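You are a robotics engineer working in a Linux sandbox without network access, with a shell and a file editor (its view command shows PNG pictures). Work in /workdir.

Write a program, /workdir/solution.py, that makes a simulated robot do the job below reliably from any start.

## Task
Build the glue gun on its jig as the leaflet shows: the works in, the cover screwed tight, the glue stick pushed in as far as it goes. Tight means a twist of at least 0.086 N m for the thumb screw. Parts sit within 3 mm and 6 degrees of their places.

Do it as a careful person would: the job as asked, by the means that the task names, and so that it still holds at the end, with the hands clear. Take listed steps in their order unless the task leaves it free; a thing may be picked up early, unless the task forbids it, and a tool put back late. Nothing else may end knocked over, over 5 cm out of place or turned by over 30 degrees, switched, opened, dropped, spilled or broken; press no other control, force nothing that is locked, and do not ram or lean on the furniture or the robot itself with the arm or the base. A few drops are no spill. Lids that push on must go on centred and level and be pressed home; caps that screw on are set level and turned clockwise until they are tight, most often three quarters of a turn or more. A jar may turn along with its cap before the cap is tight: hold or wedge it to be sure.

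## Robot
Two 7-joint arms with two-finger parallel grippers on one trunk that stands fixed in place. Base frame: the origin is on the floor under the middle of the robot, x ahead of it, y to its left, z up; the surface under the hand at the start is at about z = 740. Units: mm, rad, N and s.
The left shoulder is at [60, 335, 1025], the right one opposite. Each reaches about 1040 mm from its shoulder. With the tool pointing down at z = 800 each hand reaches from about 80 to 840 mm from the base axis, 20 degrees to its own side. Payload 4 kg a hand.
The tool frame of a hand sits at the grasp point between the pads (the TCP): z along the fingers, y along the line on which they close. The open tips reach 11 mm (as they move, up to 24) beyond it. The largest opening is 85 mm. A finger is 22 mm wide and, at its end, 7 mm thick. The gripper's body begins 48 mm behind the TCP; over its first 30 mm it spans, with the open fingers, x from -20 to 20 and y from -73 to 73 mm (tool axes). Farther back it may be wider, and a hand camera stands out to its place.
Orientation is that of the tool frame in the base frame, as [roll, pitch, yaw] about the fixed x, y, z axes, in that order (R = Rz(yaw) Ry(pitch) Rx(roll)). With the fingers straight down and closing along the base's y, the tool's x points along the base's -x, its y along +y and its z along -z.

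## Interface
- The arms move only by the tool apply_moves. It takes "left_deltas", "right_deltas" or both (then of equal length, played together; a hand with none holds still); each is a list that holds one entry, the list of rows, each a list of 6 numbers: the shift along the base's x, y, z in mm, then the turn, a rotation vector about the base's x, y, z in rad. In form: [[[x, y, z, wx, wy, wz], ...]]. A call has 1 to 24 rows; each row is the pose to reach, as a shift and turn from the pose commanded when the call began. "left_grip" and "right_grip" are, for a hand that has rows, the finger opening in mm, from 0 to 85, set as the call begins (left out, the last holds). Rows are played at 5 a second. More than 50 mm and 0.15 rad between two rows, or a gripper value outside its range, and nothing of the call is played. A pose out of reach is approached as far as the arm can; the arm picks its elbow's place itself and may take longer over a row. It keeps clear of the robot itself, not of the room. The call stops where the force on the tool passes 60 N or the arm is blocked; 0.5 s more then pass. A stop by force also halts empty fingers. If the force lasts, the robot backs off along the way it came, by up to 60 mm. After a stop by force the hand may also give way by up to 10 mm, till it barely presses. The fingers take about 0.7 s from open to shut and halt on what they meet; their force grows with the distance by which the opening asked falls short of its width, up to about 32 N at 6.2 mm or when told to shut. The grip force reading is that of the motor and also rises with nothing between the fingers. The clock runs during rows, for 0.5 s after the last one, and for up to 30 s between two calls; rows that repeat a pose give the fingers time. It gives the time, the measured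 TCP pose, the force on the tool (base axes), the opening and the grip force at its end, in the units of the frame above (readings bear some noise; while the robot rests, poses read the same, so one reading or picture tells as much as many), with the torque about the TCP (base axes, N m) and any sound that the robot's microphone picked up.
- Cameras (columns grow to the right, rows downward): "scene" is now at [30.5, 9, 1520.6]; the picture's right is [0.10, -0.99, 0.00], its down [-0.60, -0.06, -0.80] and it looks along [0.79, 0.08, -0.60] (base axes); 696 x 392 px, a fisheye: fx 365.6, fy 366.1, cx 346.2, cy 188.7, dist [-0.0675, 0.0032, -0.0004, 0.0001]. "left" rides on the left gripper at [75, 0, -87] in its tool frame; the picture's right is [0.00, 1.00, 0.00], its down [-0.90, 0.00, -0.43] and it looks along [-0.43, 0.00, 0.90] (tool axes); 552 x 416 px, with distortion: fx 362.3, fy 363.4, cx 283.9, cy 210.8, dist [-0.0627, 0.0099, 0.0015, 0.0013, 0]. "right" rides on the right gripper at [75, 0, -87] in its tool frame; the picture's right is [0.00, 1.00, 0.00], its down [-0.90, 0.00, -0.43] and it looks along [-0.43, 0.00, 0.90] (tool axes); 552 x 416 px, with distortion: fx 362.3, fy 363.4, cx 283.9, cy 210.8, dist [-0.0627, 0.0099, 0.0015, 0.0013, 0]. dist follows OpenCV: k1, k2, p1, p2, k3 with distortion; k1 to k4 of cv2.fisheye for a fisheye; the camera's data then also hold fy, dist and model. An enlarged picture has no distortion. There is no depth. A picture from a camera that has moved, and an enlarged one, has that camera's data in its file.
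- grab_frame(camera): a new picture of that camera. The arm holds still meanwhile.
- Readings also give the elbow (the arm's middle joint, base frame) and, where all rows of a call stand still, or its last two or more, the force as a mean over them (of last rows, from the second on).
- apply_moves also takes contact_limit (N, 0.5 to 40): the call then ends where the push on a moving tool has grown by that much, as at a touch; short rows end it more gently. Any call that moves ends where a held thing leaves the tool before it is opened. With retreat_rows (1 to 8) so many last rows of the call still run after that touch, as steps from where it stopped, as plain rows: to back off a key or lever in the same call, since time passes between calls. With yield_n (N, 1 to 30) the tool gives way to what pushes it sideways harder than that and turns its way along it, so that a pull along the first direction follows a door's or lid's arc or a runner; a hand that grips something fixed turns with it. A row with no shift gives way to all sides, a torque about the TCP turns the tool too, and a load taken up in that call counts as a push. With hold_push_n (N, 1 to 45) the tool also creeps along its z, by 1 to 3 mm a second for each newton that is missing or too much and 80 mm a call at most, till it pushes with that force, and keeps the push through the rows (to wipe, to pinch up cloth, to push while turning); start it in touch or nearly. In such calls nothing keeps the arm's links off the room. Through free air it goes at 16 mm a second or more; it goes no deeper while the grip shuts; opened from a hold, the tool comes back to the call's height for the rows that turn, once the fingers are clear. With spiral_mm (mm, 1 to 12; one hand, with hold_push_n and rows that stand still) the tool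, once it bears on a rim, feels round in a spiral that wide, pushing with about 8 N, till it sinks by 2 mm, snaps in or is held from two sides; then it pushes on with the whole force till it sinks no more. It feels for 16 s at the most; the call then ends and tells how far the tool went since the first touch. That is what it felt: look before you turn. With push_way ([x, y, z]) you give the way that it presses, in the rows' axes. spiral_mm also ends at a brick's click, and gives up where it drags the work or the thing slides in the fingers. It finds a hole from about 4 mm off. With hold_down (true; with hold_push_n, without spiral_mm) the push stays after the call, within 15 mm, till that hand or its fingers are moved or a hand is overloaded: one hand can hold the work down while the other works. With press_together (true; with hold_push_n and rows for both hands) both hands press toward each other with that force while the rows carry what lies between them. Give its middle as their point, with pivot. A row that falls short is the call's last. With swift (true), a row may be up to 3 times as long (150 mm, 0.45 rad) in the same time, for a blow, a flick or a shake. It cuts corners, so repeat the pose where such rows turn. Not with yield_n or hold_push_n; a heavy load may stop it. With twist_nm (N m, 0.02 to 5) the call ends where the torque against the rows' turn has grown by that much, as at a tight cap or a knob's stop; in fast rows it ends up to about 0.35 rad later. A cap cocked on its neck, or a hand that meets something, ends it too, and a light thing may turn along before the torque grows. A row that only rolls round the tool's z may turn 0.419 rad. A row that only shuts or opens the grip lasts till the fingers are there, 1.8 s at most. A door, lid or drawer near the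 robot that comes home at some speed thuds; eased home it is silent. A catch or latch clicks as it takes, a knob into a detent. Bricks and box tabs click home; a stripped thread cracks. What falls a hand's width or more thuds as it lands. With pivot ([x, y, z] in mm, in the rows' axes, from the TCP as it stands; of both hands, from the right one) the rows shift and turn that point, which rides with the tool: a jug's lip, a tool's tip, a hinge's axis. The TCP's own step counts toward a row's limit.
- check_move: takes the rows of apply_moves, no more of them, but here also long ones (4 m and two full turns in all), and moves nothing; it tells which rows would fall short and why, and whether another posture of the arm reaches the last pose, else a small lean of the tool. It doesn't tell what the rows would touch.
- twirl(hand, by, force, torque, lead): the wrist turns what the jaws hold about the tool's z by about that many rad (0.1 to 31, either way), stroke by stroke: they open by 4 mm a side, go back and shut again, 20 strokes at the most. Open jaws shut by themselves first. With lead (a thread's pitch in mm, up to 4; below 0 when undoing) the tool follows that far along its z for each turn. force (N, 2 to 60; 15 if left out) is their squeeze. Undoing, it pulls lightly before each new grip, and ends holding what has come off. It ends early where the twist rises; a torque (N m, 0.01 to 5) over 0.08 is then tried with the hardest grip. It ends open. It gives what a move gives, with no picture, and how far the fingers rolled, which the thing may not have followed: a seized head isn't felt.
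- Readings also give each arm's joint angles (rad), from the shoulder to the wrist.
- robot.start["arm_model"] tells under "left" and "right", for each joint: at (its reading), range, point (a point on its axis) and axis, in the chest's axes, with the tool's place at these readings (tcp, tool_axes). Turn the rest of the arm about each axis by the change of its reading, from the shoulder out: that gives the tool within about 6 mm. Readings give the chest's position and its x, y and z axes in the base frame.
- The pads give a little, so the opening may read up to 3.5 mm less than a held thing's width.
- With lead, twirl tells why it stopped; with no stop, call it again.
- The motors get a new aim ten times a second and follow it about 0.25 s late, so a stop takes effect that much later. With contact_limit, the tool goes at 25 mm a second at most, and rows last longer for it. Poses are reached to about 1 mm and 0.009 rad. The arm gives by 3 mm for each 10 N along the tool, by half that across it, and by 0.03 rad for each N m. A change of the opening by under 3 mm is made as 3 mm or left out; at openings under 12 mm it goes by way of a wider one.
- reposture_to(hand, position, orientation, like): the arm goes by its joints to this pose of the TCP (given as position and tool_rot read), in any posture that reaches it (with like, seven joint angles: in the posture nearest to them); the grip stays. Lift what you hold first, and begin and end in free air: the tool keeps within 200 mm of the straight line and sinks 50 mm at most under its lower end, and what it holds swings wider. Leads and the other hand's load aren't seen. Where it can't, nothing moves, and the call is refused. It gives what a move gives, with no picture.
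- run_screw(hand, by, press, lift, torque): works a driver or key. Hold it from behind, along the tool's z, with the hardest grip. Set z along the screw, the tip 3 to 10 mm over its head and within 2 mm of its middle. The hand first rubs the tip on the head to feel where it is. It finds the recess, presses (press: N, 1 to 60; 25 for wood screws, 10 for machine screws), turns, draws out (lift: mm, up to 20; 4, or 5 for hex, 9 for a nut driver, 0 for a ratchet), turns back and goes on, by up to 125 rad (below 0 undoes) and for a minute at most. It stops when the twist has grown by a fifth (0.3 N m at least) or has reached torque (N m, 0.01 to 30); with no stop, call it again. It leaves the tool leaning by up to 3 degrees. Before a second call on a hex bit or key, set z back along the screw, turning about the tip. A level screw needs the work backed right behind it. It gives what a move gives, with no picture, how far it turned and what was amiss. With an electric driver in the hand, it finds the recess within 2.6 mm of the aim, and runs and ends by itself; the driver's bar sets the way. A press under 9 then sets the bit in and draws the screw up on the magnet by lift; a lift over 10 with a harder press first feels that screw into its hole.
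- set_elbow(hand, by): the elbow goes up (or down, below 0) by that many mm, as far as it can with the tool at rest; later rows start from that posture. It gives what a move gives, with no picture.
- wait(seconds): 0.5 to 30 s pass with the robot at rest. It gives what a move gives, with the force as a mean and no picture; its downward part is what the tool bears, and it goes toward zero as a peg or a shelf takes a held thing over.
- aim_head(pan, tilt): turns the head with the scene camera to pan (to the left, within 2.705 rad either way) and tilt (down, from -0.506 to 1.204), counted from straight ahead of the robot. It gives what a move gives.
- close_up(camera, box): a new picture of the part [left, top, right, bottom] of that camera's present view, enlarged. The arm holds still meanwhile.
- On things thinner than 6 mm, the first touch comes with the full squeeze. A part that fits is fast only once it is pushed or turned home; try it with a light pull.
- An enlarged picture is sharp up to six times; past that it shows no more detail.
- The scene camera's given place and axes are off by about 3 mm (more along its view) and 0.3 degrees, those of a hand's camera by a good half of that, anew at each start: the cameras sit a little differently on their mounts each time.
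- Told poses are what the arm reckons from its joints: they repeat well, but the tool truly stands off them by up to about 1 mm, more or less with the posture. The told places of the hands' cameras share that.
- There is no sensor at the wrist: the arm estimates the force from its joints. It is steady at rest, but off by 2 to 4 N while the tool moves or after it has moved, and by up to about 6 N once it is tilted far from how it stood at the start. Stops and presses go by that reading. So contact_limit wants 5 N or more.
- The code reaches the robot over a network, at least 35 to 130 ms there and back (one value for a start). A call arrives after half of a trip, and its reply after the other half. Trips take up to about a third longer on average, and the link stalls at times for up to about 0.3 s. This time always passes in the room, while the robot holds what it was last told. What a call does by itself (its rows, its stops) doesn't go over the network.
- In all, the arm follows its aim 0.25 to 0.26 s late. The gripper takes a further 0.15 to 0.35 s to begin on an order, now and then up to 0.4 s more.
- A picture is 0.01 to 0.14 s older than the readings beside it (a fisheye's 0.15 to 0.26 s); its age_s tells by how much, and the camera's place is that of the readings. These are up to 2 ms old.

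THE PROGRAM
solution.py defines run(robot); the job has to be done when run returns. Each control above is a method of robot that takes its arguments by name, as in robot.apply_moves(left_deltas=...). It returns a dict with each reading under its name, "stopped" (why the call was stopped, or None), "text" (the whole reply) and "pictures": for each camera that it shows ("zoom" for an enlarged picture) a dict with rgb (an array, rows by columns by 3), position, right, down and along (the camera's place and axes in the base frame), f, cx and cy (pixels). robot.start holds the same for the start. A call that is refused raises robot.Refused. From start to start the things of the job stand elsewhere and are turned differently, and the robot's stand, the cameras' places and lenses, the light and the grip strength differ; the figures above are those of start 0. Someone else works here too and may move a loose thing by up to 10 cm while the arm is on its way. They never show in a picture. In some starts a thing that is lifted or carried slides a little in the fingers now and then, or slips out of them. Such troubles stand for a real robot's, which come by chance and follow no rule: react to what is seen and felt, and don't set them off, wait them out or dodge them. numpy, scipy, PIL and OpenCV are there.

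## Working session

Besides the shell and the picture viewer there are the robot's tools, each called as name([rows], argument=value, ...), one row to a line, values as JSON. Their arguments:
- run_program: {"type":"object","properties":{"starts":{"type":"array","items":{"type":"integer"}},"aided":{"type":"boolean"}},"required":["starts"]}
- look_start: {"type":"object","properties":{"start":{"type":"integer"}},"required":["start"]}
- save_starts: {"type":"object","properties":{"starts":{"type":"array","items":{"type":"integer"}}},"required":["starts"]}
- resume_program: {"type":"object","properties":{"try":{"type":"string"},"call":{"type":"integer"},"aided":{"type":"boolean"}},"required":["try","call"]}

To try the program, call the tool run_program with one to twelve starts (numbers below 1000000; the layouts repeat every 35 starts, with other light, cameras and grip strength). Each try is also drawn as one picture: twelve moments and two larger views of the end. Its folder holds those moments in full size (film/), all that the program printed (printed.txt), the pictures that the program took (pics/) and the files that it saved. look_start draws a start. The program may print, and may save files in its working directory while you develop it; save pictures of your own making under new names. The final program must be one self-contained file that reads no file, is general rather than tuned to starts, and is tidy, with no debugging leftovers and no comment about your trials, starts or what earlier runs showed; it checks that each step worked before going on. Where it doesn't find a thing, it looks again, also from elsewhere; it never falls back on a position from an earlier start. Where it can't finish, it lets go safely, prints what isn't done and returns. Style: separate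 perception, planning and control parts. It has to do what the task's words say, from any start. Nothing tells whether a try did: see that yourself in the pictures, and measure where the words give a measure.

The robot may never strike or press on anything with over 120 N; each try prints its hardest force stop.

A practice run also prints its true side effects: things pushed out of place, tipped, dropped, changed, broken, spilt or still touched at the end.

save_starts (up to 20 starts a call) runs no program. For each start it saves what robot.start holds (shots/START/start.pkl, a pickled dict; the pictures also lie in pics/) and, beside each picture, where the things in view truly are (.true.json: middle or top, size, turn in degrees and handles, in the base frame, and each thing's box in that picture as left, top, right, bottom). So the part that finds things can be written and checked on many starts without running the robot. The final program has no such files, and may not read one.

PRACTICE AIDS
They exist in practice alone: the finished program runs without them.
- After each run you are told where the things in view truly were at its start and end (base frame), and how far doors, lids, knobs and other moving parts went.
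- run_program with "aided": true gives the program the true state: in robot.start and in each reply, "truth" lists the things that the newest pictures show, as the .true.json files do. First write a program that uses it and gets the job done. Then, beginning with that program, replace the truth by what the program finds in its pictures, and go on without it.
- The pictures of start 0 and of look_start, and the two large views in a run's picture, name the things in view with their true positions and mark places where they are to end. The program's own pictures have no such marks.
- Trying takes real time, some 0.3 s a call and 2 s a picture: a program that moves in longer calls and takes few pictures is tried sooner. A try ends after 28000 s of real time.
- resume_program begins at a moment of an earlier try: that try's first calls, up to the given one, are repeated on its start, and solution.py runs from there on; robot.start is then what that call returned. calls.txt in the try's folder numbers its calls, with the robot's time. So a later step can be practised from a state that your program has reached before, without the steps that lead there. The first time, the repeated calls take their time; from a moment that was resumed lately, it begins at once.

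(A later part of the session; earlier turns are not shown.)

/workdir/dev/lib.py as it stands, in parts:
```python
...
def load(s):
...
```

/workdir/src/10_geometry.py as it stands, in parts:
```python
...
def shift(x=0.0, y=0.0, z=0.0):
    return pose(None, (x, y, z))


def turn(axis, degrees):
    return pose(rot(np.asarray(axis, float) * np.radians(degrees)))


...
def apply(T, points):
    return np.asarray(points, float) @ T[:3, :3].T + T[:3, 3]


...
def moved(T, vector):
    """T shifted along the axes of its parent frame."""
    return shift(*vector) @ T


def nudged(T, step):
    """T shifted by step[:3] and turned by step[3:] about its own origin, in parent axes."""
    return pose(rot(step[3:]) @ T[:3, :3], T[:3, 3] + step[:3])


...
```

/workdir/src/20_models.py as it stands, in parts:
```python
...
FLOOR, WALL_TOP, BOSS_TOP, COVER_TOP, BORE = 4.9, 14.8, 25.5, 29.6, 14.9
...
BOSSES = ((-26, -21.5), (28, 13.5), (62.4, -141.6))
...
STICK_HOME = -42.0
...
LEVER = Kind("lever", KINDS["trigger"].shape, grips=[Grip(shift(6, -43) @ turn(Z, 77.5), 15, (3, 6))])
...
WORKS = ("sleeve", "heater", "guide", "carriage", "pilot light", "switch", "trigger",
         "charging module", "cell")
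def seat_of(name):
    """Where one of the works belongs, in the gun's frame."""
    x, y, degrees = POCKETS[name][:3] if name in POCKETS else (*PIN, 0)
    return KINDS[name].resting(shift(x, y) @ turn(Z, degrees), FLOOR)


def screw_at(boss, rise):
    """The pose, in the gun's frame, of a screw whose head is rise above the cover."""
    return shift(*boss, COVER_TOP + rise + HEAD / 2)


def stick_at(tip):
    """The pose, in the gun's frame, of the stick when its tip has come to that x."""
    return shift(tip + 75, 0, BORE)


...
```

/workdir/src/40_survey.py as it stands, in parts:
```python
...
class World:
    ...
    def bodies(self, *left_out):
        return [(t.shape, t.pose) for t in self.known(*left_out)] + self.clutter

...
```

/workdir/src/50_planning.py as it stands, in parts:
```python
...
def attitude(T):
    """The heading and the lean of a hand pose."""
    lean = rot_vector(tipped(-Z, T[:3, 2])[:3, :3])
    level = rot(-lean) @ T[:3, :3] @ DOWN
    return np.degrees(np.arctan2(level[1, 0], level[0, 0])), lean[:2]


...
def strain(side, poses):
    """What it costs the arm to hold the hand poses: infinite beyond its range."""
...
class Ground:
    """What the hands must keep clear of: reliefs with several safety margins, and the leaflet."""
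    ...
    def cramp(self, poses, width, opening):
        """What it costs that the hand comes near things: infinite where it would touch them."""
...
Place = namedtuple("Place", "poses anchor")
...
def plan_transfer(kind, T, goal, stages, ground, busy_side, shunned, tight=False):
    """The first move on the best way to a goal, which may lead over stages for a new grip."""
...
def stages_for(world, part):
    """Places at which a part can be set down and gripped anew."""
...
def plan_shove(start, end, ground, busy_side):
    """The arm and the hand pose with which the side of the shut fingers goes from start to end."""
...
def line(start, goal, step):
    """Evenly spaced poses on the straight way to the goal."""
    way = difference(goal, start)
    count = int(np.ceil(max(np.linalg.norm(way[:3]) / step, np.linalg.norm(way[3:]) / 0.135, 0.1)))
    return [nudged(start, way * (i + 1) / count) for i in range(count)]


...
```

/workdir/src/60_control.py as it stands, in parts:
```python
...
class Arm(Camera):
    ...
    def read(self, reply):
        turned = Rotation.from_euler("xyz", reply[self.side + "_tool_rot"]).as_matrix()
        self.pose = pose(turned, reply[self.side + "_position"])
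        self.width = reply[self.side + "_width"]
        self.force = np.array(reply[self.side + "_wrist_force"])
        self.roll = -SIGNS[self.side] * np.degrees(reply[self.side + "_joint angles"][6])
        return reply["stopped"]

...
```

```bash
cd /workdir && sed -n 290,560p src/70_job.py; cat dev/dbg.py
```

```text
        """Thread the held stick into the rear of the gun, feeling for the opening."""
        arm, cover = self.arm, self.world["cover"]
        way = -self.world["housing"].pose[:3, 0]
        turned = inverse(cover.pose) @ moved(transfer.end, 105 * way + 6 * Z)
        if self.sight(cover, cover.pose @ turned, True) is not None:
            way = -self.world["housing"].pose[:3, 0]
            start = moved(cover.pose @ turned, -105 * way - 6 * Z)
            offsets = [(0, 0, 0), *circle((0, 0, 0), way, 3.6, 6), *circle((0, 0, 0), way, 7, 8)]
            for offset in offsets if self.carry(start) else ():
                hand = self.hand_for(moved(start, offset))
                arm.move(hand, 6)
                arm.touch(moved(hand, 105 * way), 9, 4)
                if not self.holds():
                    break
                if (arm.pose - hand)[:3, 3] @ way > 45:
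                    return self.release(opening_for(self.width, True))
                arm.move(hand, 6)
        self.lay_down()

    def lay_down(self):
        """Set whatever the hand holds down on a free spot, as it is turned."""
        part = self.part
        if self.holds():
            T = part.kind.resting(moved(part.pose, free_spot(self.world, part) - part.centre), TABLE)
            if self.carry(moved(T, HOVER * Z)):
                self.lower(T, 8)
        if not self.holds():
            part.pose = None
        part.sure = False
        self.release(self.width + 15)

    def push(self, side, hand, way, reach, force):
        """Push with the shut fingers along a way from a hand pose, at most as far as reach."""
        arm = self.bench.use(side)
        if arm.travel(moved(hand, -8 * way), self.bench.ground(), 0):
            arm.touch(moved(hand, reach * way), 9)
            for _ in range(12):
                before = arm.pose[:3, 3]
                give = 0.15 * force * (1 + abs(way @ hand[:3, 2]))
                goal = moved(hand, (min((before - hand[:3, 3]) @ way, reach) + give) * way)
                if arm.move(goal, 2) or (arm.pose[:3, 3] - before) @ way < 0.7:
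                    break
            reached = (arm.pose[:3, 3] - hand[:3, 3]) @ way
            arm.move(moved(hand, (reached - 6) * way), 3)
            self.withdraw()

    def swing(self, part, transfer):
        """Push a part that turns on a pin to where the transfer ends, between the open fingers."""
        if self.straddle(part, transfer) is not None:
            self.arm.move(transfer.end @ transfer.grasp, 1.5)
            self.withdraw()

    def stroke(self, point, first, degrees):
        """Turn a screw clockwise, let go and swing back; returns whether the fingers held it."""
        arm, upright = self.arm, first[2, 2] < -0.9999
        angles = np.linspace(0, degrees, int(np.ceil(degrees / (22 if upright else 8))) + 1)
        poses = [shift(*point) @ turn(Z, -angle) @ shift(*-point) @ first for angle in angles]
        held = abs(arm.jaws(0) - 16) < 2 and not arm.follow(poses[1:]) and abs(arm.width - 16) < 2
        arm.jaws(25)
        return held and not arm.follow(poses[-2::-1] + [first])

    def turn_screw(self, screw, boss, count):
        """Give a screw count turns; returns whether it then stands still under a full grip."""
        world, ground = self.world, self.bench.ground(screw)
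        cover = world["cover"]
        point = apply(cover.pose, (*boss, 0))
        strokes = plan_strokes(point, ground, self.arm.side)
        if strokes is None:
            raise Stuck(f"no hand can turn the {screw.name}")
        arm = self.bench.use(strokes.side)

        def look():
            view = arm.look(point + HEAD * Z, 42)
            remeasure_anchor(world, cover, point, [view])
            return knurl_phase(view, apply(cover.pose, (*boss, HEAD)))

        if not arm.travel(moved(strokes.first, 20 * Z), self.bench.ground(), 25):
            return False
        look()
        first = moved(strokes.first, apply(cover.pose, (*boss, 0)) - point)
        point, phases = apply(cover.pose, (*boss, 0)), []
        arm.move(moved(first, 18 * Z))
        arm.touch(first, 9)
        sweeps = [strokes.sweep] * int(np.ceil(360 * count / strokes.sweep))
        if gap(arm.pose, first)[0] < 2.5 and all(self.stroke(point, first, s) for s in sweeps):
            screw.pose = world["housing"].pose @ screw_at(boss, 0)
            phases = [look() for _ in range(2) if self.stroke(point, first, 50)]
        self.withdraw()
        return len(phases) == 2 and alike(*phases) > 0.5


# ======================================================================================
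# The job: its steps
# ======================================================================================


class Job:
    def __init__(self, robot):
        self.bench = Bench(robot)
        self.world, self.hands = self.bench.world, Handler(self.bench)

    @property
    def gun(self):
        return self.world["housing"].pose

    def error(self, part, place):
        """The shift and the turn (degrees) by which a part is off a place, in the gun's frame."""
        T = part.kind.nearest(inverse(self.gun) @ part.pose, place)
        return np.split(difference(T, place) * np.repeat([1, 180 / np.pi], 3), 2)

    def within(self, part, place, aside, above, degrees):
        offset, turned = self.error(part, place)
        return np.hypot(*offset[:2]) < aside and offset[2] < above and np.linalg.norm(turned) < degrees

    def bring(self, part, places, done, put=None):
        """Move a part to places in the gun's frame until done() holds; returns the tries made."""
        bench, shunned = self.bench, {side: [] for side in SIGNS}
        part.placed = False
        for tries in range(14):
            bench.locate(part)
            if done():
                part.placed = True
                return tries
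            goal = Place([self.gun @ place for place in places], self.world.uppermost)
            transfer = plan_transfer(part.kind, part.pose, goal, stages_for(self.world, part),
                                     bench.ground(part), bench.arm.side, shunned)
            if transfer is None:
                part.sure = False
            elif not self.hands.pick(part, transfer):
                shunned[transfer.side].append(transfer.start @ transfer.grasp)
            elif transfer.final and put:
                put(transfer)
            else:
                self.hands.put(transfer)
        raise Stuck(f"the {part.name} does not get to its place")

    def fit_work(self, name):
        """Put one of the works into the housing; returns whether it had to be moved."""
        part, seat = self.world[name], seat_of(name)
        above, degrees = {"cell": (7, 10), "trigger": (1.8, 25)}.get(name, (1.6, 5))
        tries = self.bring(part, [shift(z=4.5 * (name == "cell")) @ seat],
                           lambda: self.within(part, seat, 2.2, above, degrees))
        if name == "cell":
            self.press_cell()
        if name == "trigger":
            self.align_trigger(3.5)
        return tries > 0

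    def press_cell(self):
        cell, seat = self.world["cell"], seat_of("cell")
        for force in (25, 40, 50, 50, None):
            if self.within(cell, seat, 2.2, 1.2, 2):
                return
            if force:
                T = cell.kind.nearest(cell.pose, self.gun @ seat)
                point = apply(T, (0, np.clip(600 * T[2, 1], -22, 22), 0)) + 9 * Z
                side, hand = plan_press(point, self.bench.ground(cell), self.bench.arm.side)
                self.hands.push(side, hand, -Z, 8, force)
                cell.pose = self.gun @ seat
                self.bench.locate(cell)
        raise Stuck("the cell does not go home")

    def align_trigger(self, tolerance):
        """Swing the trigger on its pin until it points as the leaflet shows."""
        bench, trigger, seat = self.bench, self.world["trigger"], seat_of("trigger")
        shunned = {side: [] for side in SIGNS}
        for _ in range(6):
            angle = self.error(trigger, seat)[1][2]
            if abs(angle) < tolerance:
                return
            goal = nudged(trigger.pose, np.r_[0, 0, 0, 0, 0, -np.radians(angle + 2.2 * np.sign(angle))])
            transfer = plan_transfer(LEVER, trigger.pose, Place([goal], None), [],
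                                     bench.ground(trigger), bench.arm.side, shunned, True)
            if transfer:
                self.hands.swing(trigger, transfer)
                shunned[transfer.side].append(transfer.start @ transfer.grasp)
                trigger.pose = self.gun @ seat
            bench.locate(trigger)
        if abs(self.error(trigger, seat)[1][2]) > 5:
            raise Stuck("the trigger stays askew")

    def check_works(self):
        for _ in range(4):
            if not any([self.fit_work(name) for name in WORKS]):
                return
        raise Stuck("the works do not stay in their places")

    def fit_cover(self):
        cover, seat = self.world["cover"], shift(z=COVER_TOP)

        def seated():
            heights = apply(cover.pose, np.c_[BOSSES, np.zeros(3)])[:, 2] - JIG_TOP - COVER_TOP
            cover.heights = heights
            return self.within(cover, seat, 4, 3, 3) and heights.max() < 1.5

        self.bring(cover, [seat], seated)
        cover.pose = moved(levelled(cover.pose), Z * (JIG_TOP + COVER_TOP - cover.pose[2, 3]))
        cover.placed = False
        self.world.move(self.world["housing"], cover.pose @ inverse(seat))
        cover.placed = True

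    def fit_screw(self, screw, boss):
        start, still = screw_at(boss, THREAD), False
        for _ in range(8):
            self.bring(screw, [start], lambda: self.within(screw, start, 2.2, 2.2, 10))
            rise = self.error(screw, screw_at(boss, 0))[0][2]
            if still and rise < 1.3:
                return
            still = self.hands.turn_screw(screw, boss, np.clip(rise / PITCH + 0.6, 0.8, 7))
        raise Stuck(f"the {screw.name} does not get tight")

    def fit_stick(self):
        stick = self.world["stick"]

        def tip():
            return self.error(stick, stick_at(0))[0][0]

        def entered():
            offset, turned = self.error(stick, stick_at(0))
            return offset[0] < 45 and np.hypot(*offset[1:]) < 6 and np.linalg.norm(turned) < 7

        self.bring(stick, [stick_at(x) for x in (86, 30, -30)], entered, self.hands.feed)
        for force in (25, 35, 45, 50):
            before = tip()
            start, end = (apply(self.gun, (x + 150, 0, BORE)) for x in (before, STICK_HOME - 6))
            side, hand = plan_shove(start, end, self.bench.ground(stick), self.bench.arm.side)
            self.hands.push(side, hand, -self.gun[:3, 0], before + 72, force)
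            stick.pose = self.gun @ stick_at(STICK_HOME)
            self.bench.locate(stick)
            if before - tip() < 1 and tip() < STICK_HOME + 2.5:
                return
        raise Stuck("the stick does not go home")

    def finish(self):
        self.bench.locate(self.world["trigger"])
        self.align_trigger(2.5)

    def steps(self):
        yield "the survey of the table", self.bench.prepare
        for name in WORKS:
            yield "the " + name, partial(self.fit_work, name)
        yield "the check of the works", self.check_works
        yield "the cover", self.fit_cover
        for screw, boss in zip(self.world.screws, BOSSES):
            yield "the " + screw.name, partial(self.fit_screw, screw, boss)
        yield "the glue stick", self.fit_stick
        yield "the last check of the trigger", self.finish

    def run(self):
        steps = list(self.steps())
        try:
            while steps:
                steps[0][1]()
                steps.pop(0)
        except (Stuck, self.bench.robot.Refused) as reason:
            print(f"Stopped: {reason}. Not done:", ", ".join(name for name, _ in steps))
            if self.hands.part:
                self.hands.lay_down()
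        self.bench.park(*self.bench.arms.values())


def run(robot):
    Job(robot).run()


# ---- development hooks ----
import time, pickle, traceback, resource, base64, zlib
np.set_printoptions(precision=1, suppress=True, linewidth=200)
cv2.setNumThreads(1)
LOG = open("log.txt", "w"); REC = open("rec.pkl", "wb"); CLOCK = [0.0, 0]; PICS = []; JOB = []; T0 = time.time(); RESUME = None; LAST = None
def d6(A, B): return difference(A, B) * [1, 1, 1, 57.3, 57.3, 57.3]
def fmt(x):
    if isinstance(x, (tuple, list)): return "(" + " ".join(map(fmt, x)) + ")"
    return "%.2f" % x if isinstance(x, (float, np.floating)) else str(x)
def log(*a): print("%4d c%d" % tuple(CLOCK), *map(fmt, a), file=LOG, flush=True)
def note(view, items, tag):
    im = (np.clip(view.light * 1.3, 0, 1) ** (1 / 2.2) * 255).astype(np.uint8)
    for shape, T in items:
        t = Trace(view, shape, T)
        for u, o in zip(view.project(t.points), t.outline): cv2.circle(im, (int(u[0] * 16), int(u[1] * 16)), 12, (255, 0, 255) if o else (0, 255, 255), -1, cv2.LINE_AA, 4)
    cv2.putText(im, "%d %s" % (len(PICS), tag), (5, 20), 0, .7, (255, 0, 0), 2); cv2.imwrite("n%03d.jpg" % len(PICS), im[..., ::-1]); PICS.append(tag); return "n%d" % (len(PICS) - 1)
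def hook(owner, name):
    def deco(f):
        orig = owner[name] if isinstance(owner, dict) else getattr(owner, name)
        g = lambda *a, **k: f(orig, *a, **k)
        if isinstance(owner, dict): owner[name] = g
        else: setattr(owner, name, g)
    return deco
def snap(w): return {n: (t.pose, t.sure, t.placed, list(t.misses)) for n, t in w.things.items()}, [sh.solids[0].corners for sh, _ in w.clutter]
def record(what, views, **k):
    pickle.dump(dict(what=what, call=CLOCK[1], side=JOB[0].bench.arm.side, world=snap(JOB[0].world), views=[dict(jpg=v.jpg, gain=v.gain, pose=v.pose, focal=v.focal, middle=v.middle, hand=getattr(v, "hand", None)) for v in views], **k), REC); REC.flush()
@hook(View, "__init__")
def _(f, s, picture, correction, gain): f(s, picture, correction, gain); s.jpg, s.gain = cv2.imencode(".jpg", picture["rgb"], [cv2.IMWRITE_JPEG_QUALITY, 98, cv2.IMWRITE_JPEG_SAMPLING_FACTOR, cv2.IMWRITE_JPEG_SAMPLING_FACTOR_444])[1], gain
@hook(Arm, "look")
def _(f, s, *a): v = f(s, *a); v.hand = s.pose, s.width; return v
class Spy:
    def __init__(self, robot): self._r = robot
    def __getattr__(self, n):
        f = getattr(self._r, n)
        if not callable(f) or n == "Refused": return f
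        def g(**k):
            CLOCK[1] += 1; r = f(**k); CLOCK[0] = r.get("time", CLOCK[0])
            extra = [l for l in r["text"].split("\n") if l and not l.startswith(("left", "right", "time", "chest", "head", "stopped")) and n == "apply_moves"]
            if r.get("stopped") and ("contact_limit" not in k or "row's line" not in r["stopped"]) or any("sound" in l or "heard" in l for l in extra): log("   !", n, str(r.get("stopped"))[:110], [l[:110] for l in extra])
            return r
        return g
G = globals()
@hook(G, "measure_part")
def _(f, w, p, views):
    record("part", views, name=p.name); before = p.centre; T = f(w, p, views); P = p.pose if T is None else T
    log("  measure", p.name, "ok" if T is not None else "NOTFOUND", p.quality, "at", apply(P, p.shape.centre), "moved", apply(P, p.shape.centre) - before, "up", P[2, :3].round(2).tolist(), [note(v, [(p.shape, P)], p.name) for v in views]); return T
@hook(G, "measure_held")
def _(f, p, hand, view, doubt):
    record("held", [view], name=p.name, doubt=doubt); T = f(p, hand, view, doubt); d = d6(inverse(hand) @ T, inverse(hand) @ p.pose); log("  held", p.quality, d, note(view, [(p.shape, T)], "held " + p.name)); return T
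@hook(G, "remeasure_anchor")
def _(f, w, a, point, views):
    record("anchor", views, name=a.name, point=point); P = a.pose; r = f(w, a, point, views); log("  anchor", a.name, a.quality, d6(a.pose, P)[[0, 1, 5]], "rise", r, note(views[0], [(a.shape, a.pose)], "anchor") if a.quality[0] < .5 else ""); return r
@hook(G, "find_parts")
def _(f, w, parts, views):
    record("find", views, names=[p.name for p in parts]); m = f(w, parts, views); log("find_parts", [(p.name, int(p.score), p.centre.round()) for p in parts if p not in m], "MISSING" if m else "", [p.name for p in m]); return m
@hook(G, "plan_transfer")
def _(f, kind, *a):
    t = time.process_time(); p = f(kind, *a); tl = lambda T: int(np.degrees(np.arccos(min(1, -(T @ p.grasp)[2, 2]))))
    if p is None: record("noplan", [], name=kind.name, T=a[0], goal=a[1].poses)
    log(" plan", kind.name, p and (p.side, p.width, "final" if p.final else "stage", p.cost, tl(p.start), tl(p.end)) or "NONE", "%.1fs" % (time.process_time() - t)); return p
@hook(G, "plan_strokes")
def _(f, *a): p = f(*a); log(" strokes", p and (p.side, p.sweep, p.tilt)); return p
@hook(G, "knurl_phase")
def _(f, view, top): record("knurl", [view], top=top); note(view, [], "knurl"); return f(view, top)
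@hook(G, "alike")
def _(f, a, b): r = f(a, b); log("  alike", r, np.linalg.norm(a), np.linalg.norm(b), "n%d" % (len(PICS) - 1)); return r
@hook(Handler, "pick")
def _(f, s, part, tr):
    part.quality = None; r = f(s, part, tr); log(" pick" if r else " PICK FAILED", part.quality, "width", s.arm.width, "" if r else s.arm.last); return r
@hook(Arm, "jaws")
def _(f, s, w):
    r = f(s, w)
    if w == 0: s.last = r
    return r
Arm.last = None
@hook(Handler, "stroke")
def _(f, s, *a):
    r = f(s, *a)
    if not r: log("  STROKE FAILED", s.arm.last, s.arm.width)
    return r
@hook(Handler, "lower")
def _(f, s, T, b):
    h = f(s, T, b); log("  lower", h, "xy", d6(s.arm.pose, s.hand_for(T))[[0, 1, 3, 4, 5]], "F", s.arm.force); return h
@hook(Handler, "lay_down")
def _(f, s): log(" LAY DOWN", s.arm.width); return f(s)
TRACE = [False]
@hook(Arm, "follow")
def _(f, s, poses, *a, **k):
    r = f(s, poses, *a, **k)
    if TRACE[0] and not k.get("free"): log("    at", apply(inverse(JOB[0].gun), s.pose[:3, 3]), "F", s.force, "stop" if r else "")
    return r
for _n in ("push", "feed", "swing"):
    @hook(Handler, _n)
    def _(f, s, *a, _n=_n): log(" " + _n); TRACE[0] = True; f(s, *a); TRACE[0] = False
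@hook(Job, "error")
def _(f, s, p, place):
    e = f(s, p, place); key = (CLOCK[1], p.name)
    if np.linalg.norm(e[0]) < (160 if p.name == "stick" else 25) and key != getattr(s, "key", None): s.key = key; log("  error", p.name, e, getattr(p, "heights", ""))
    return e
@hook(Arm, "travel")
def _(f, s, goal, *a):
    r = f(s, goal, *a)
    if not r: log("  TRAVEL SHORT", s.side, d6(s.pose, goal), "goal", goal[:3, 3], np.array(posture(s.side, goal)), "roll", s.roll)
    return r
@hook(Arm, "calibrate")
def _(f, s): r = f(s); log("calibrate", s.side, r, d6(s.correction, np.eye(4)), s.gain); return r
def slim(c): return {k: (dict(v, rgb=None) if k == "lens" else v) for k, v in c.__dict__.items() if k != "robot"}
@hook(Job, "steps")
def _(f, s):
    steps = list(f(s)); names = [n for n, _ in steps]
    for name, step in steps[names.index(RESUME["name"]) + 1 if RESUME else 0:names.index(LAST) + 1 if LAST else None]:
        def g(name=name, step=step):
            log("==", name); step(); b = s.bench
            pickle.dump(dict(name=name, clock=list(CLOCK), world=snap(s.world), arms={k: slim(a) for k, a in b.arms.items()}, head=slim(b.head), side=b.arm.side), open("state%d.pkl" % CLOCK[1], "wb"))
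        yield name, g
def revive(cls, d, robot): o = cls.__new__(cls); o.__dict__.update(d); o.robot = robot; return o
def make_job(robot):
    if not RESUME: return Job(robot)
    job = Job.__new__(Job); b = job.bench = Bench.__new__(Bench); b.robot, b.world = robot, World(); CLOCK[:] = RESUME["clock"]
    b.arms = {k: revive(Arm, d, robot) for k, d in RESUME["arms"].items()}; b.arm, b.head = b.arms[RESUME["side"]], revive(Head, RESUME["head"], robot)
    for n, v in RESUME["world"][0].items(): t = b.world[n]; t.pose, t.sure, t.placed, t.misses = v
    b.world.clutter = [(Shape([Solid(*np.split(c, 2), 0.0, "table")], (), 1000), np.eye(4)) for c in RESUME["world"][1]]
    job.world, job.hands = b.world, Handler(b); return job
def run(robot):
    job = make_job(Spy(robot)); JOB.append(job)
    try: G.get("experiment", Job.run)(job)
    except Exception: print(traceback.format_exc()[-700:]); log(traceback.format_exc())
    log("== end"); print("t %d calls %d real %d cpu %d MB %d" % (*CLOCK, time.time() - T0, time.process_time(), resource.getrusage(0).ru_maxrss / 1024))
```

```bash
cd /workdir && cat dev/lib.py dev/q7.py dev/q4.py; cat dev/build.sh dev/resume.sh dev/sh.py; ls runs | tail -20
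```

```text
import glob,pickle,sys,time,os
for _f in sorted(glob.glob('/workdir/src/*.py')): exec(compile(open(_f).read(),_f,'exec'))
sys.path.insert(0,"/workdir/dev"); import vz
np.set_printoptions(precision=3,suppress=True,linewidth=160)
def toolpose(p): return pose(Rotation.from_euler('xyz',p['rpy']).as_matrix(),p['tcp'])
def rgb(view): return (np.clip(view.light,0,1)**(1/2.2)*255).astype(np.uint8)
def drawv(view,items,scale=1,others=()):
    im=cv2.resize(rgb(view),None,fx=scale,fy=scale,interpolation=cv2.INTER_CUBIC)
    for shape,T in items:
        t=Trace(view,shape,T,others)
        for u,o in zip((view.project(t.points)+.5)*scale-.5,t.outline): cv2.circle(im,(int(u[0]*16),int(u[1]*16)),12,(255,0,255) if o else (0,255,255),-1,cv2.LINE_AA,4)
    return im
TN = {"sleeve": "red stick sleeve", "carriage": "white feed carriage", "guide": "black stick guide", "heater": "heater", "pilot light": "pilot light module", "switch": "power switch",
      "trigger": "glue gun trigger", "cell": "battery cell", "screw": "thumb screw", "stick": "long glue stick", "charging module": "charging module", "housing": "glue gun housing", "cover": "glue gun cover"}
def mkview(r,gain=1):
    P=r['pose']; v=View(dict(right=P[:3,0],down=P[:3,1],along=P[:3,2],position=P[:3,3],f=r['focal'],cx=r['middle'][0],cy=r['middle'][1],rgb=cv2.imdecode(r['png'],1)),np.eye(4),gain)
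    if r['cam']!='scene' and r['tag']!='cal': v.blockers=[(finger_shape(round(r['width'])),r['hand'],.5)]
    v.tag,v.cam,v.centre=r['tag'],r['cam'],r.get('centre'); return v
def datafiles(): return {int(f.split('_start')[1].split('/')[0]):f for f in sorted(glob.glob('/workdir/runs/*/data.pkl'))}
def load(s):
    d=pickle.load(open(datafiles()[s],'rb'))
    if s==19:
        from_=pickle.load(open('/workdir/data/fix19.pkl','rb'))
        for r in d['views']:
            if r['cam']=='left' and r['tag']!='cal': r['pose']=r['hand']@from_@inverse(r['hand'])@r['pose']
    g={}; w=mkview(d['views'][0]); g['scene']=white_balance(w,np.array([400,0,740.]),(50,300))
    for cam in SIGNS: g[cam]=np.array(TABLE_TONE)/np.median(mkview([r for r in d['views'] if r['cam']==cam and r['tag']=='cal'][1]).light[20:200,230:320].reshape(-1,3),0)
    return [mkview(r,g[r['cam']]) for r in d['views']],d['truth']
def d6(A, B): return difference(A, B) * [1, 1, 1, 57.3, 57.3, 57.3]
def records(run):
    f=open('/workdir/runs/%s/rec.pkl'%run,'rb')
    while True:
        try: yield pickle.load(f)
        except (EOFError,pickle.UnpicklingError): return
def world_of(snap):
    w=World()
    for n,v in snap[0].items(): t=w[n]; t.pose,t.sure,t.placed,t.misses=v
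    w.clutter=[(Shape([Solid(*np.split(c,2),0.0,"table")],(),1000),np.eye(4)) for c in snap[1]]; return w
def views_in(r):
    out=[]
    for d in r['views']:
        P=d['pose']; v=View(dict(right=P[:3,0],down=P[:3,1],along=P[:3,2],position=P[:3,3],f=d['focal'],cx=d['middle'][0],cy=d['middle'][1],rgb=cv2.imdecode(d['jpg'],1)),np.eye(4),d['gain'])
        v.hand=d['hand']
        if v.hand: v.blockers=[(finger_shape(round(v.hand[1])),v.hand[0],.5)]
        out.append(v)
    return out
exec(open('/workdir/dev/lib.py').read())
from multiprocessing import Pool
cv2.setNumThreads(1)
WS=pickle.load(open('/workdir/data/worlds2.pkl','rb'))
def one(s):
    W=World(); msg=[]
    for n,P in WS[s].items():
        if n=='clutter': W.clutter=P
        else: W[n].pose=P
    gun=W['housing'].pose; side='left'
    for n in WORKS: W[n].pose=gun@seat_of(n)
    for name in ('cover','screw 1','screw 2','screw 3'):
        x=W[name]; t=time.time()
        if name in WORKS: goal=[gun@shift(z=4.5*(name=='cell'))@seat_of(name)]
        elif name=='cover': goal=[gun@shift(z=COVER_TOP)]
        elif name=='stick': goal=[gun@shift(75+tip,0,BORE) for tip in (90,-30)]
        else: goal=[gun@shift(*BOSSES[int(name[-1])-1],COVER_TOP+9.2)]
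        out=''
        for i in range(5):
            g=Ground(W.bodies(x),W['leaflet'].pose); stages=stages_for(W,x)
            p=plan_transfer(x.kind,x.pose,Place(goal,None),stages,g,side,{'left':[],'right':[]})
            if p is None: out+=' NONE'; break
            tl=lambda T: np.degrees(np.arccos(min(1,-(T@p.grasp)[2,2])))
            out+=' %s%.0f(w%.0f %.0f>%.0f)'%(p.side[0].upper(),p.cost,p.width,tl(p.start),tl(p.end)); side=p.side; x.pose=p.end
            if p.final: break
        x.pose=goal[-1] if name!='cell' else gun@seat_of(name)
        if name[:5]=='screw': st=plan_strokes(apply(goal[0],-9.2*Z),Ground(W.bodies(x),W['leaflet'].pose),side); out+=' [%s %d %d]'%(st.side[0],st.sweep,st.tilt) if st else ' [NONE]'
        msg.append('%s:%s'%(name[:4]+name[-1],out)+(' %.0fs'%(time.time()-t) if time.time()-t>5 else ''))
    return '%d '%s+'; '.join(msg)
with Pool(2) as p: print(*p.map(one,[int(a) for a in sys.argv[1:]] or list(datafiles()),1),sep='\n')
exec(open('/workdir/dev/lib.py').read())
from multiprocessing import Pool
cv2.setNumThreads(1)
WS=pickle.load(open('/workdir/data/worlds.pkl','rb'))
def one(s):
    V,T=load(s); W=World(); msg=[]; Q=[]; ims=[]
    for n,P in WS[s].items():
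        if n=='clutter': W.clutter=P
        else: W[n].pose=P
    near=[v for v in V if v.tag in KINDS and v.tag not in FIXTURES]
    for a,b in zip(near[::2],near[1::2]):
        if a.centre is None: continue
        x=min([x for x in W.known() if x.kind.name==a.tag],key=lambda x:np.linalg.norm(x.centre-a.centre)); t=time.time()
        if np.linalg.norm(x.centre-a.centre)>60: continue
        P=measure_part(W,x,[a,b]); ok=P is not None; F=lying_flat(x.kind,P) if ok else None; x.pose=F if F is not None else moved(P,(0,0,.7)) if ok else x.pose; x.quality=(*x.quality[:2],0,x.quality[2],F is not None); t1=time.time(); before={y.name:y.pose for y in W.known()}; remeasure_around(W,x,[a,b]); d=x.centre-a.centre; Q.append((a.tag,*x.quality,t1-t,time.time()-t1))
        mv={y.name:gap(y.pose,before[y.name])[0].round(1) for y in W.known() if gap(y.pose,before[y.name])[0]>3.5}
        if not ok or x.quality[0]<.5 or x.quality[1]<.45 or np.abs(d).max()>2 or mv:
            msg.append('%d %s ok %d share %.2f col %.2f sum %.0f lean %d flat %d'%(s,x.name,ok,*x.quality)+' d %s %.1fs %s'%(d.round(1),t1-t,mv or '')); im=drawv(a,[(y.shape,y.pose) for y in W.near(a.centre,80)]); ims.append((im,'%d %s'%(s,x.name)))
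    return s,msg,Q,ims,dict({x.name:x.pose for x in W.known()},clutter=W.clutter)
with Pool(2) as p: R=p.map(one,[int(a) for a in sys.argv[1:]] or list(datafiles()),1)
for r in R: print(*r[1],sep='\n') if r[1] else 0
for n in KINDS:
    q=np.array([x[1:] for r in R for x in r[2] if x[0]==n],float)
    if len(q): print(n,'share',np.percentile(q[:,0],(0,50)),'colour',np.percentile(q[:,1],(0,50)),'lean %.2f flat %.2f t %.1f %.1f'%tuple(q[:,3:].mean(0)))
pickle.dump({r[0]:r[4] for r in R},open('/workdir/data/worlds2.pkl','wb'))
ims=sum([r[3] for r in R],[])[:20]; vz.save('/workdir/tmp/a.png',vz.sheet([i for i,_ in ims],5,.65,[l for _,l in ims]))
#!/bin/bash
# usage: build.sh [extra files appended]
cd /workdir; cat src/*.py "$@" > solution.py; python -m py_compile solution.py && wc -l solution.py
#!/bin/bash
# usage: resume.sh run call [extra files]
cd /workdir; python -c "
import sys,zlib,base64
print('RESUME = pickle.loads(zlib.decompress(base64.b64decode(%r)))' % base64.b64encode(zlib.compress(open('runs/$1/state$2.pkl','rb').read())))" > tmp/resume.py
shift; shift; dev/build.sh dev/dbg.py tmp/resume.py "$@"
import sys, cv2, numpy as np
# usage: sh.py out cols run:n,n,n run:n ...
out, cols = sys.argv[1], int(sys.argv[2]); ims = []
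for spec in sys.argv[3:]:
    run, ns = spec.split(":")
    for n in ns.split(","):
        im = cv2.imread("runs/%s/n%03d.jpg" % (run, int(n)))
        ims.append(cv2.resize(im, (552, 417)) if im.shape[:2] != (417, 552) else im)
while len(ims) % cols: ims.append(ims[0] * 0)
cv2.imwrite("tmp/%s.png" % out, np.vstack([np.hstack(ims[i:i + cols]) for i in range(0, len(ims), cols)]))
031_start36
031_start39
031_start40
031_start42
031_start43
031_start44
031_start47
031_start48
031_start49
031_start52
031_start55
031_start57
032_start0
032_start14
032_start2
032_start6
033_start6
034_start6
035_start6
036_start6
```

```bash
cd /workdir && cat > dev/q8.py <<'E'
exec(open('/workdir/dev/lib.py').read())
from multiprocessing import Pool
cv2.setNumThreads(1)
WS=pickle.load(open('/workdir/data/worlds2.pkl','rb'))
def one(s):
    W=World(); msg=[]
    for n,P in WS[s].items():
        if n=='clutter': W.clutter=P
        else: W[n].pose=P
    gun=W['housing'].pose; side='left'; sh={'left':[],'right':[]}
    def chain(name,goal):
        x=W[name]; out=''; side='left'; t=time.time()
        for i in range(5):
            g=Ground(W.bodies(x),W['leaflet'].pose); stages=stages_for(W,x)
            p=plan_transfer(x.kind,x.pose,Place(goal,None),stages,g,side,sh)
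            if p is None: out+=' NONE'; break
            tl=lambda T: np.degrees(np.arccos(min(1,-(T@p.grasp)[2,2])))
            out+=' %s%.0f(w%.0f %.0f>%.0f)'%(p.side[0].upper(),p.cost,p.width,tl(p.start),tl(p.end)); side=p.side; x.pose=p.end
            if p.final: break
        msg.append('%s:%s'%(name[:5],out)+(' %.0fs'%(time.time()-t) if time.time()-t>5 else ''))
    for n in WORKS:
        if n=='trigger': chain(n,[gun@seat_of(n)])
        W[n].pose=gun@seat_of(n)
    tr=W['trigger']
    for cov in (0,1):
        if cov: W['cover'].pose=gun@shift(z=COVER_TOP)
        for ang in (6,-6):
            T=gun@seat_of('trigger')@turn(Z,ang); goal=nudged(T,np.r_[0,0,0,0,0,-np.radians(ang*1.4)])
            p=plan_transfer(LEVER,T,Place([goal],None),[],Ground(W.bodies(tr),W['leaflet'].pose),'left',sh,True)
            msg.append('lever%d %s'%(cov,p and '%s%.0f'%(p.side[0],p.cost)))
    for sc,b in zip(W.screws,BOSSES): sc.pose=gun@screw_at(b,0)
    chain('stick',[gun@stick_at(x) for x in (86,30,-30)])
    st=W['stick']; start,end=(apply(gun,(x+150,0,BORE)) for x in (-20,STICK_HOME-6))
    g=Ground(W.bodies(st),W['leaflet'].pose); side,hand=plan_shove(start,end,g,'left'); P=np.array(line(hand,moved(hand,end-start),8))
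    msg.append('shove %s %s %.1f'%(side,np.round(np.hstack(attitude(hand)),2),(strain(side,P)+g.cramp(P,0,0)).max()))
    return '%d x%.0f y%.0f '%(s,*gun[:2,3])+'; '.join(msg)
with Pool(2) as p: print(*p.map(one,[int(a) for a in sys.argv[1:]] or list(WS),1),sep='\n')
E
OMP_NUM_THREADS=1 python dev/q8.py
```

```text
0 x741 y-28 trigg: R7(w12 3>0); lever0 l3; lever0 l2; lever1 l10; lever1 l3; stick: R4(w7 16>5); shove right [-89.92   0.09   0.  ] 0.5
15 x691 y-78 trigg: R4(w12 19>0); lever0 l3; lever0 l2; lever1 l10; lever1 l3; stick: NONE; shove right [-89.98   0.     0.  ] 0.0
19 x740 y-127 trigg: L42(w57 0>0) R31(w57 55>36) R2(w12 3>0) 6s; lever0 r3; lever0 r3; lever1 r10; lever1 r4; stick: R3(w7 15>0); shove right [-89.91   0.     0.  ] 0.0
36 x691 y-78 trigg: R3(w12 3>0); lever0 l3; lever0 l2; lever1 l10; lever1 l3; stick: R2(w7 0>0); shove right [-90.08   0.     0.  ] 0.0
39 x690 y-28 trigg: L3(w12 3>0); lever0 l2; lever0 l2; lever1 l10; lever1 l3; stick: R3(w7 15>0); shove right [-90.05   0.     0.  ] 0.0
40 x691 y-28 trigg: L3(w12 3>0); lever0 l2; lever0 l2; lever1 l10; lever1 l3; stick: R2(w7 0>0); shove right [-90.15   0.     0.  ] 0.0
42 x690 y-29 trigg: L3(w12 3>0); lever0 l2; lever0 l2; lever1 l10; lever1 l3; stick: R2(w7 0>0); shove right [-90.06   0.     0.  ] 0.0
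43 x740 y23 trigg: L4(w12 30>15); lever0 l2; lever0 l2; lever1 l10; lever1 l3; stick: R4(w7 10>10); shove right [-90.     0.17  -0.  ] 1.1
44 x690 y-78 trigg: R3(w12 3>5); lever0 l3; lever0 l2; lever1 l9; lever1 l3; stick: R2(w7 0>0); shove right [-90.04   0.     0.  ] 0.0
48 x690 y-29 trigg: L3(w12 3>0); lever0 l2; lever0 l2; lever1 l9; lever1 l3; stick: R3(w7 15>0); shove right [-90.04   0.     0.  ] 0.0
49 x740 y24 trigg: L3(w12 18>15); lever0 l2; lever0 l2; lever1 l9; lever1 l3; stick: R5(w7 18>10); shove right [-89.85   0.17   0.  ] 1.1
57 x741 y-28 trigg: L5(w12 18>15); lever0 l3; lever0 l2; lever1 l10; lever1 l3; stick: R4(w7 16>5); shove right [-90.02   0.09  -0.  ] 0.5
```

```bash
cd /workdir && dev/build.sh dev/dbg.py
```

```text
2342 solution.py
```

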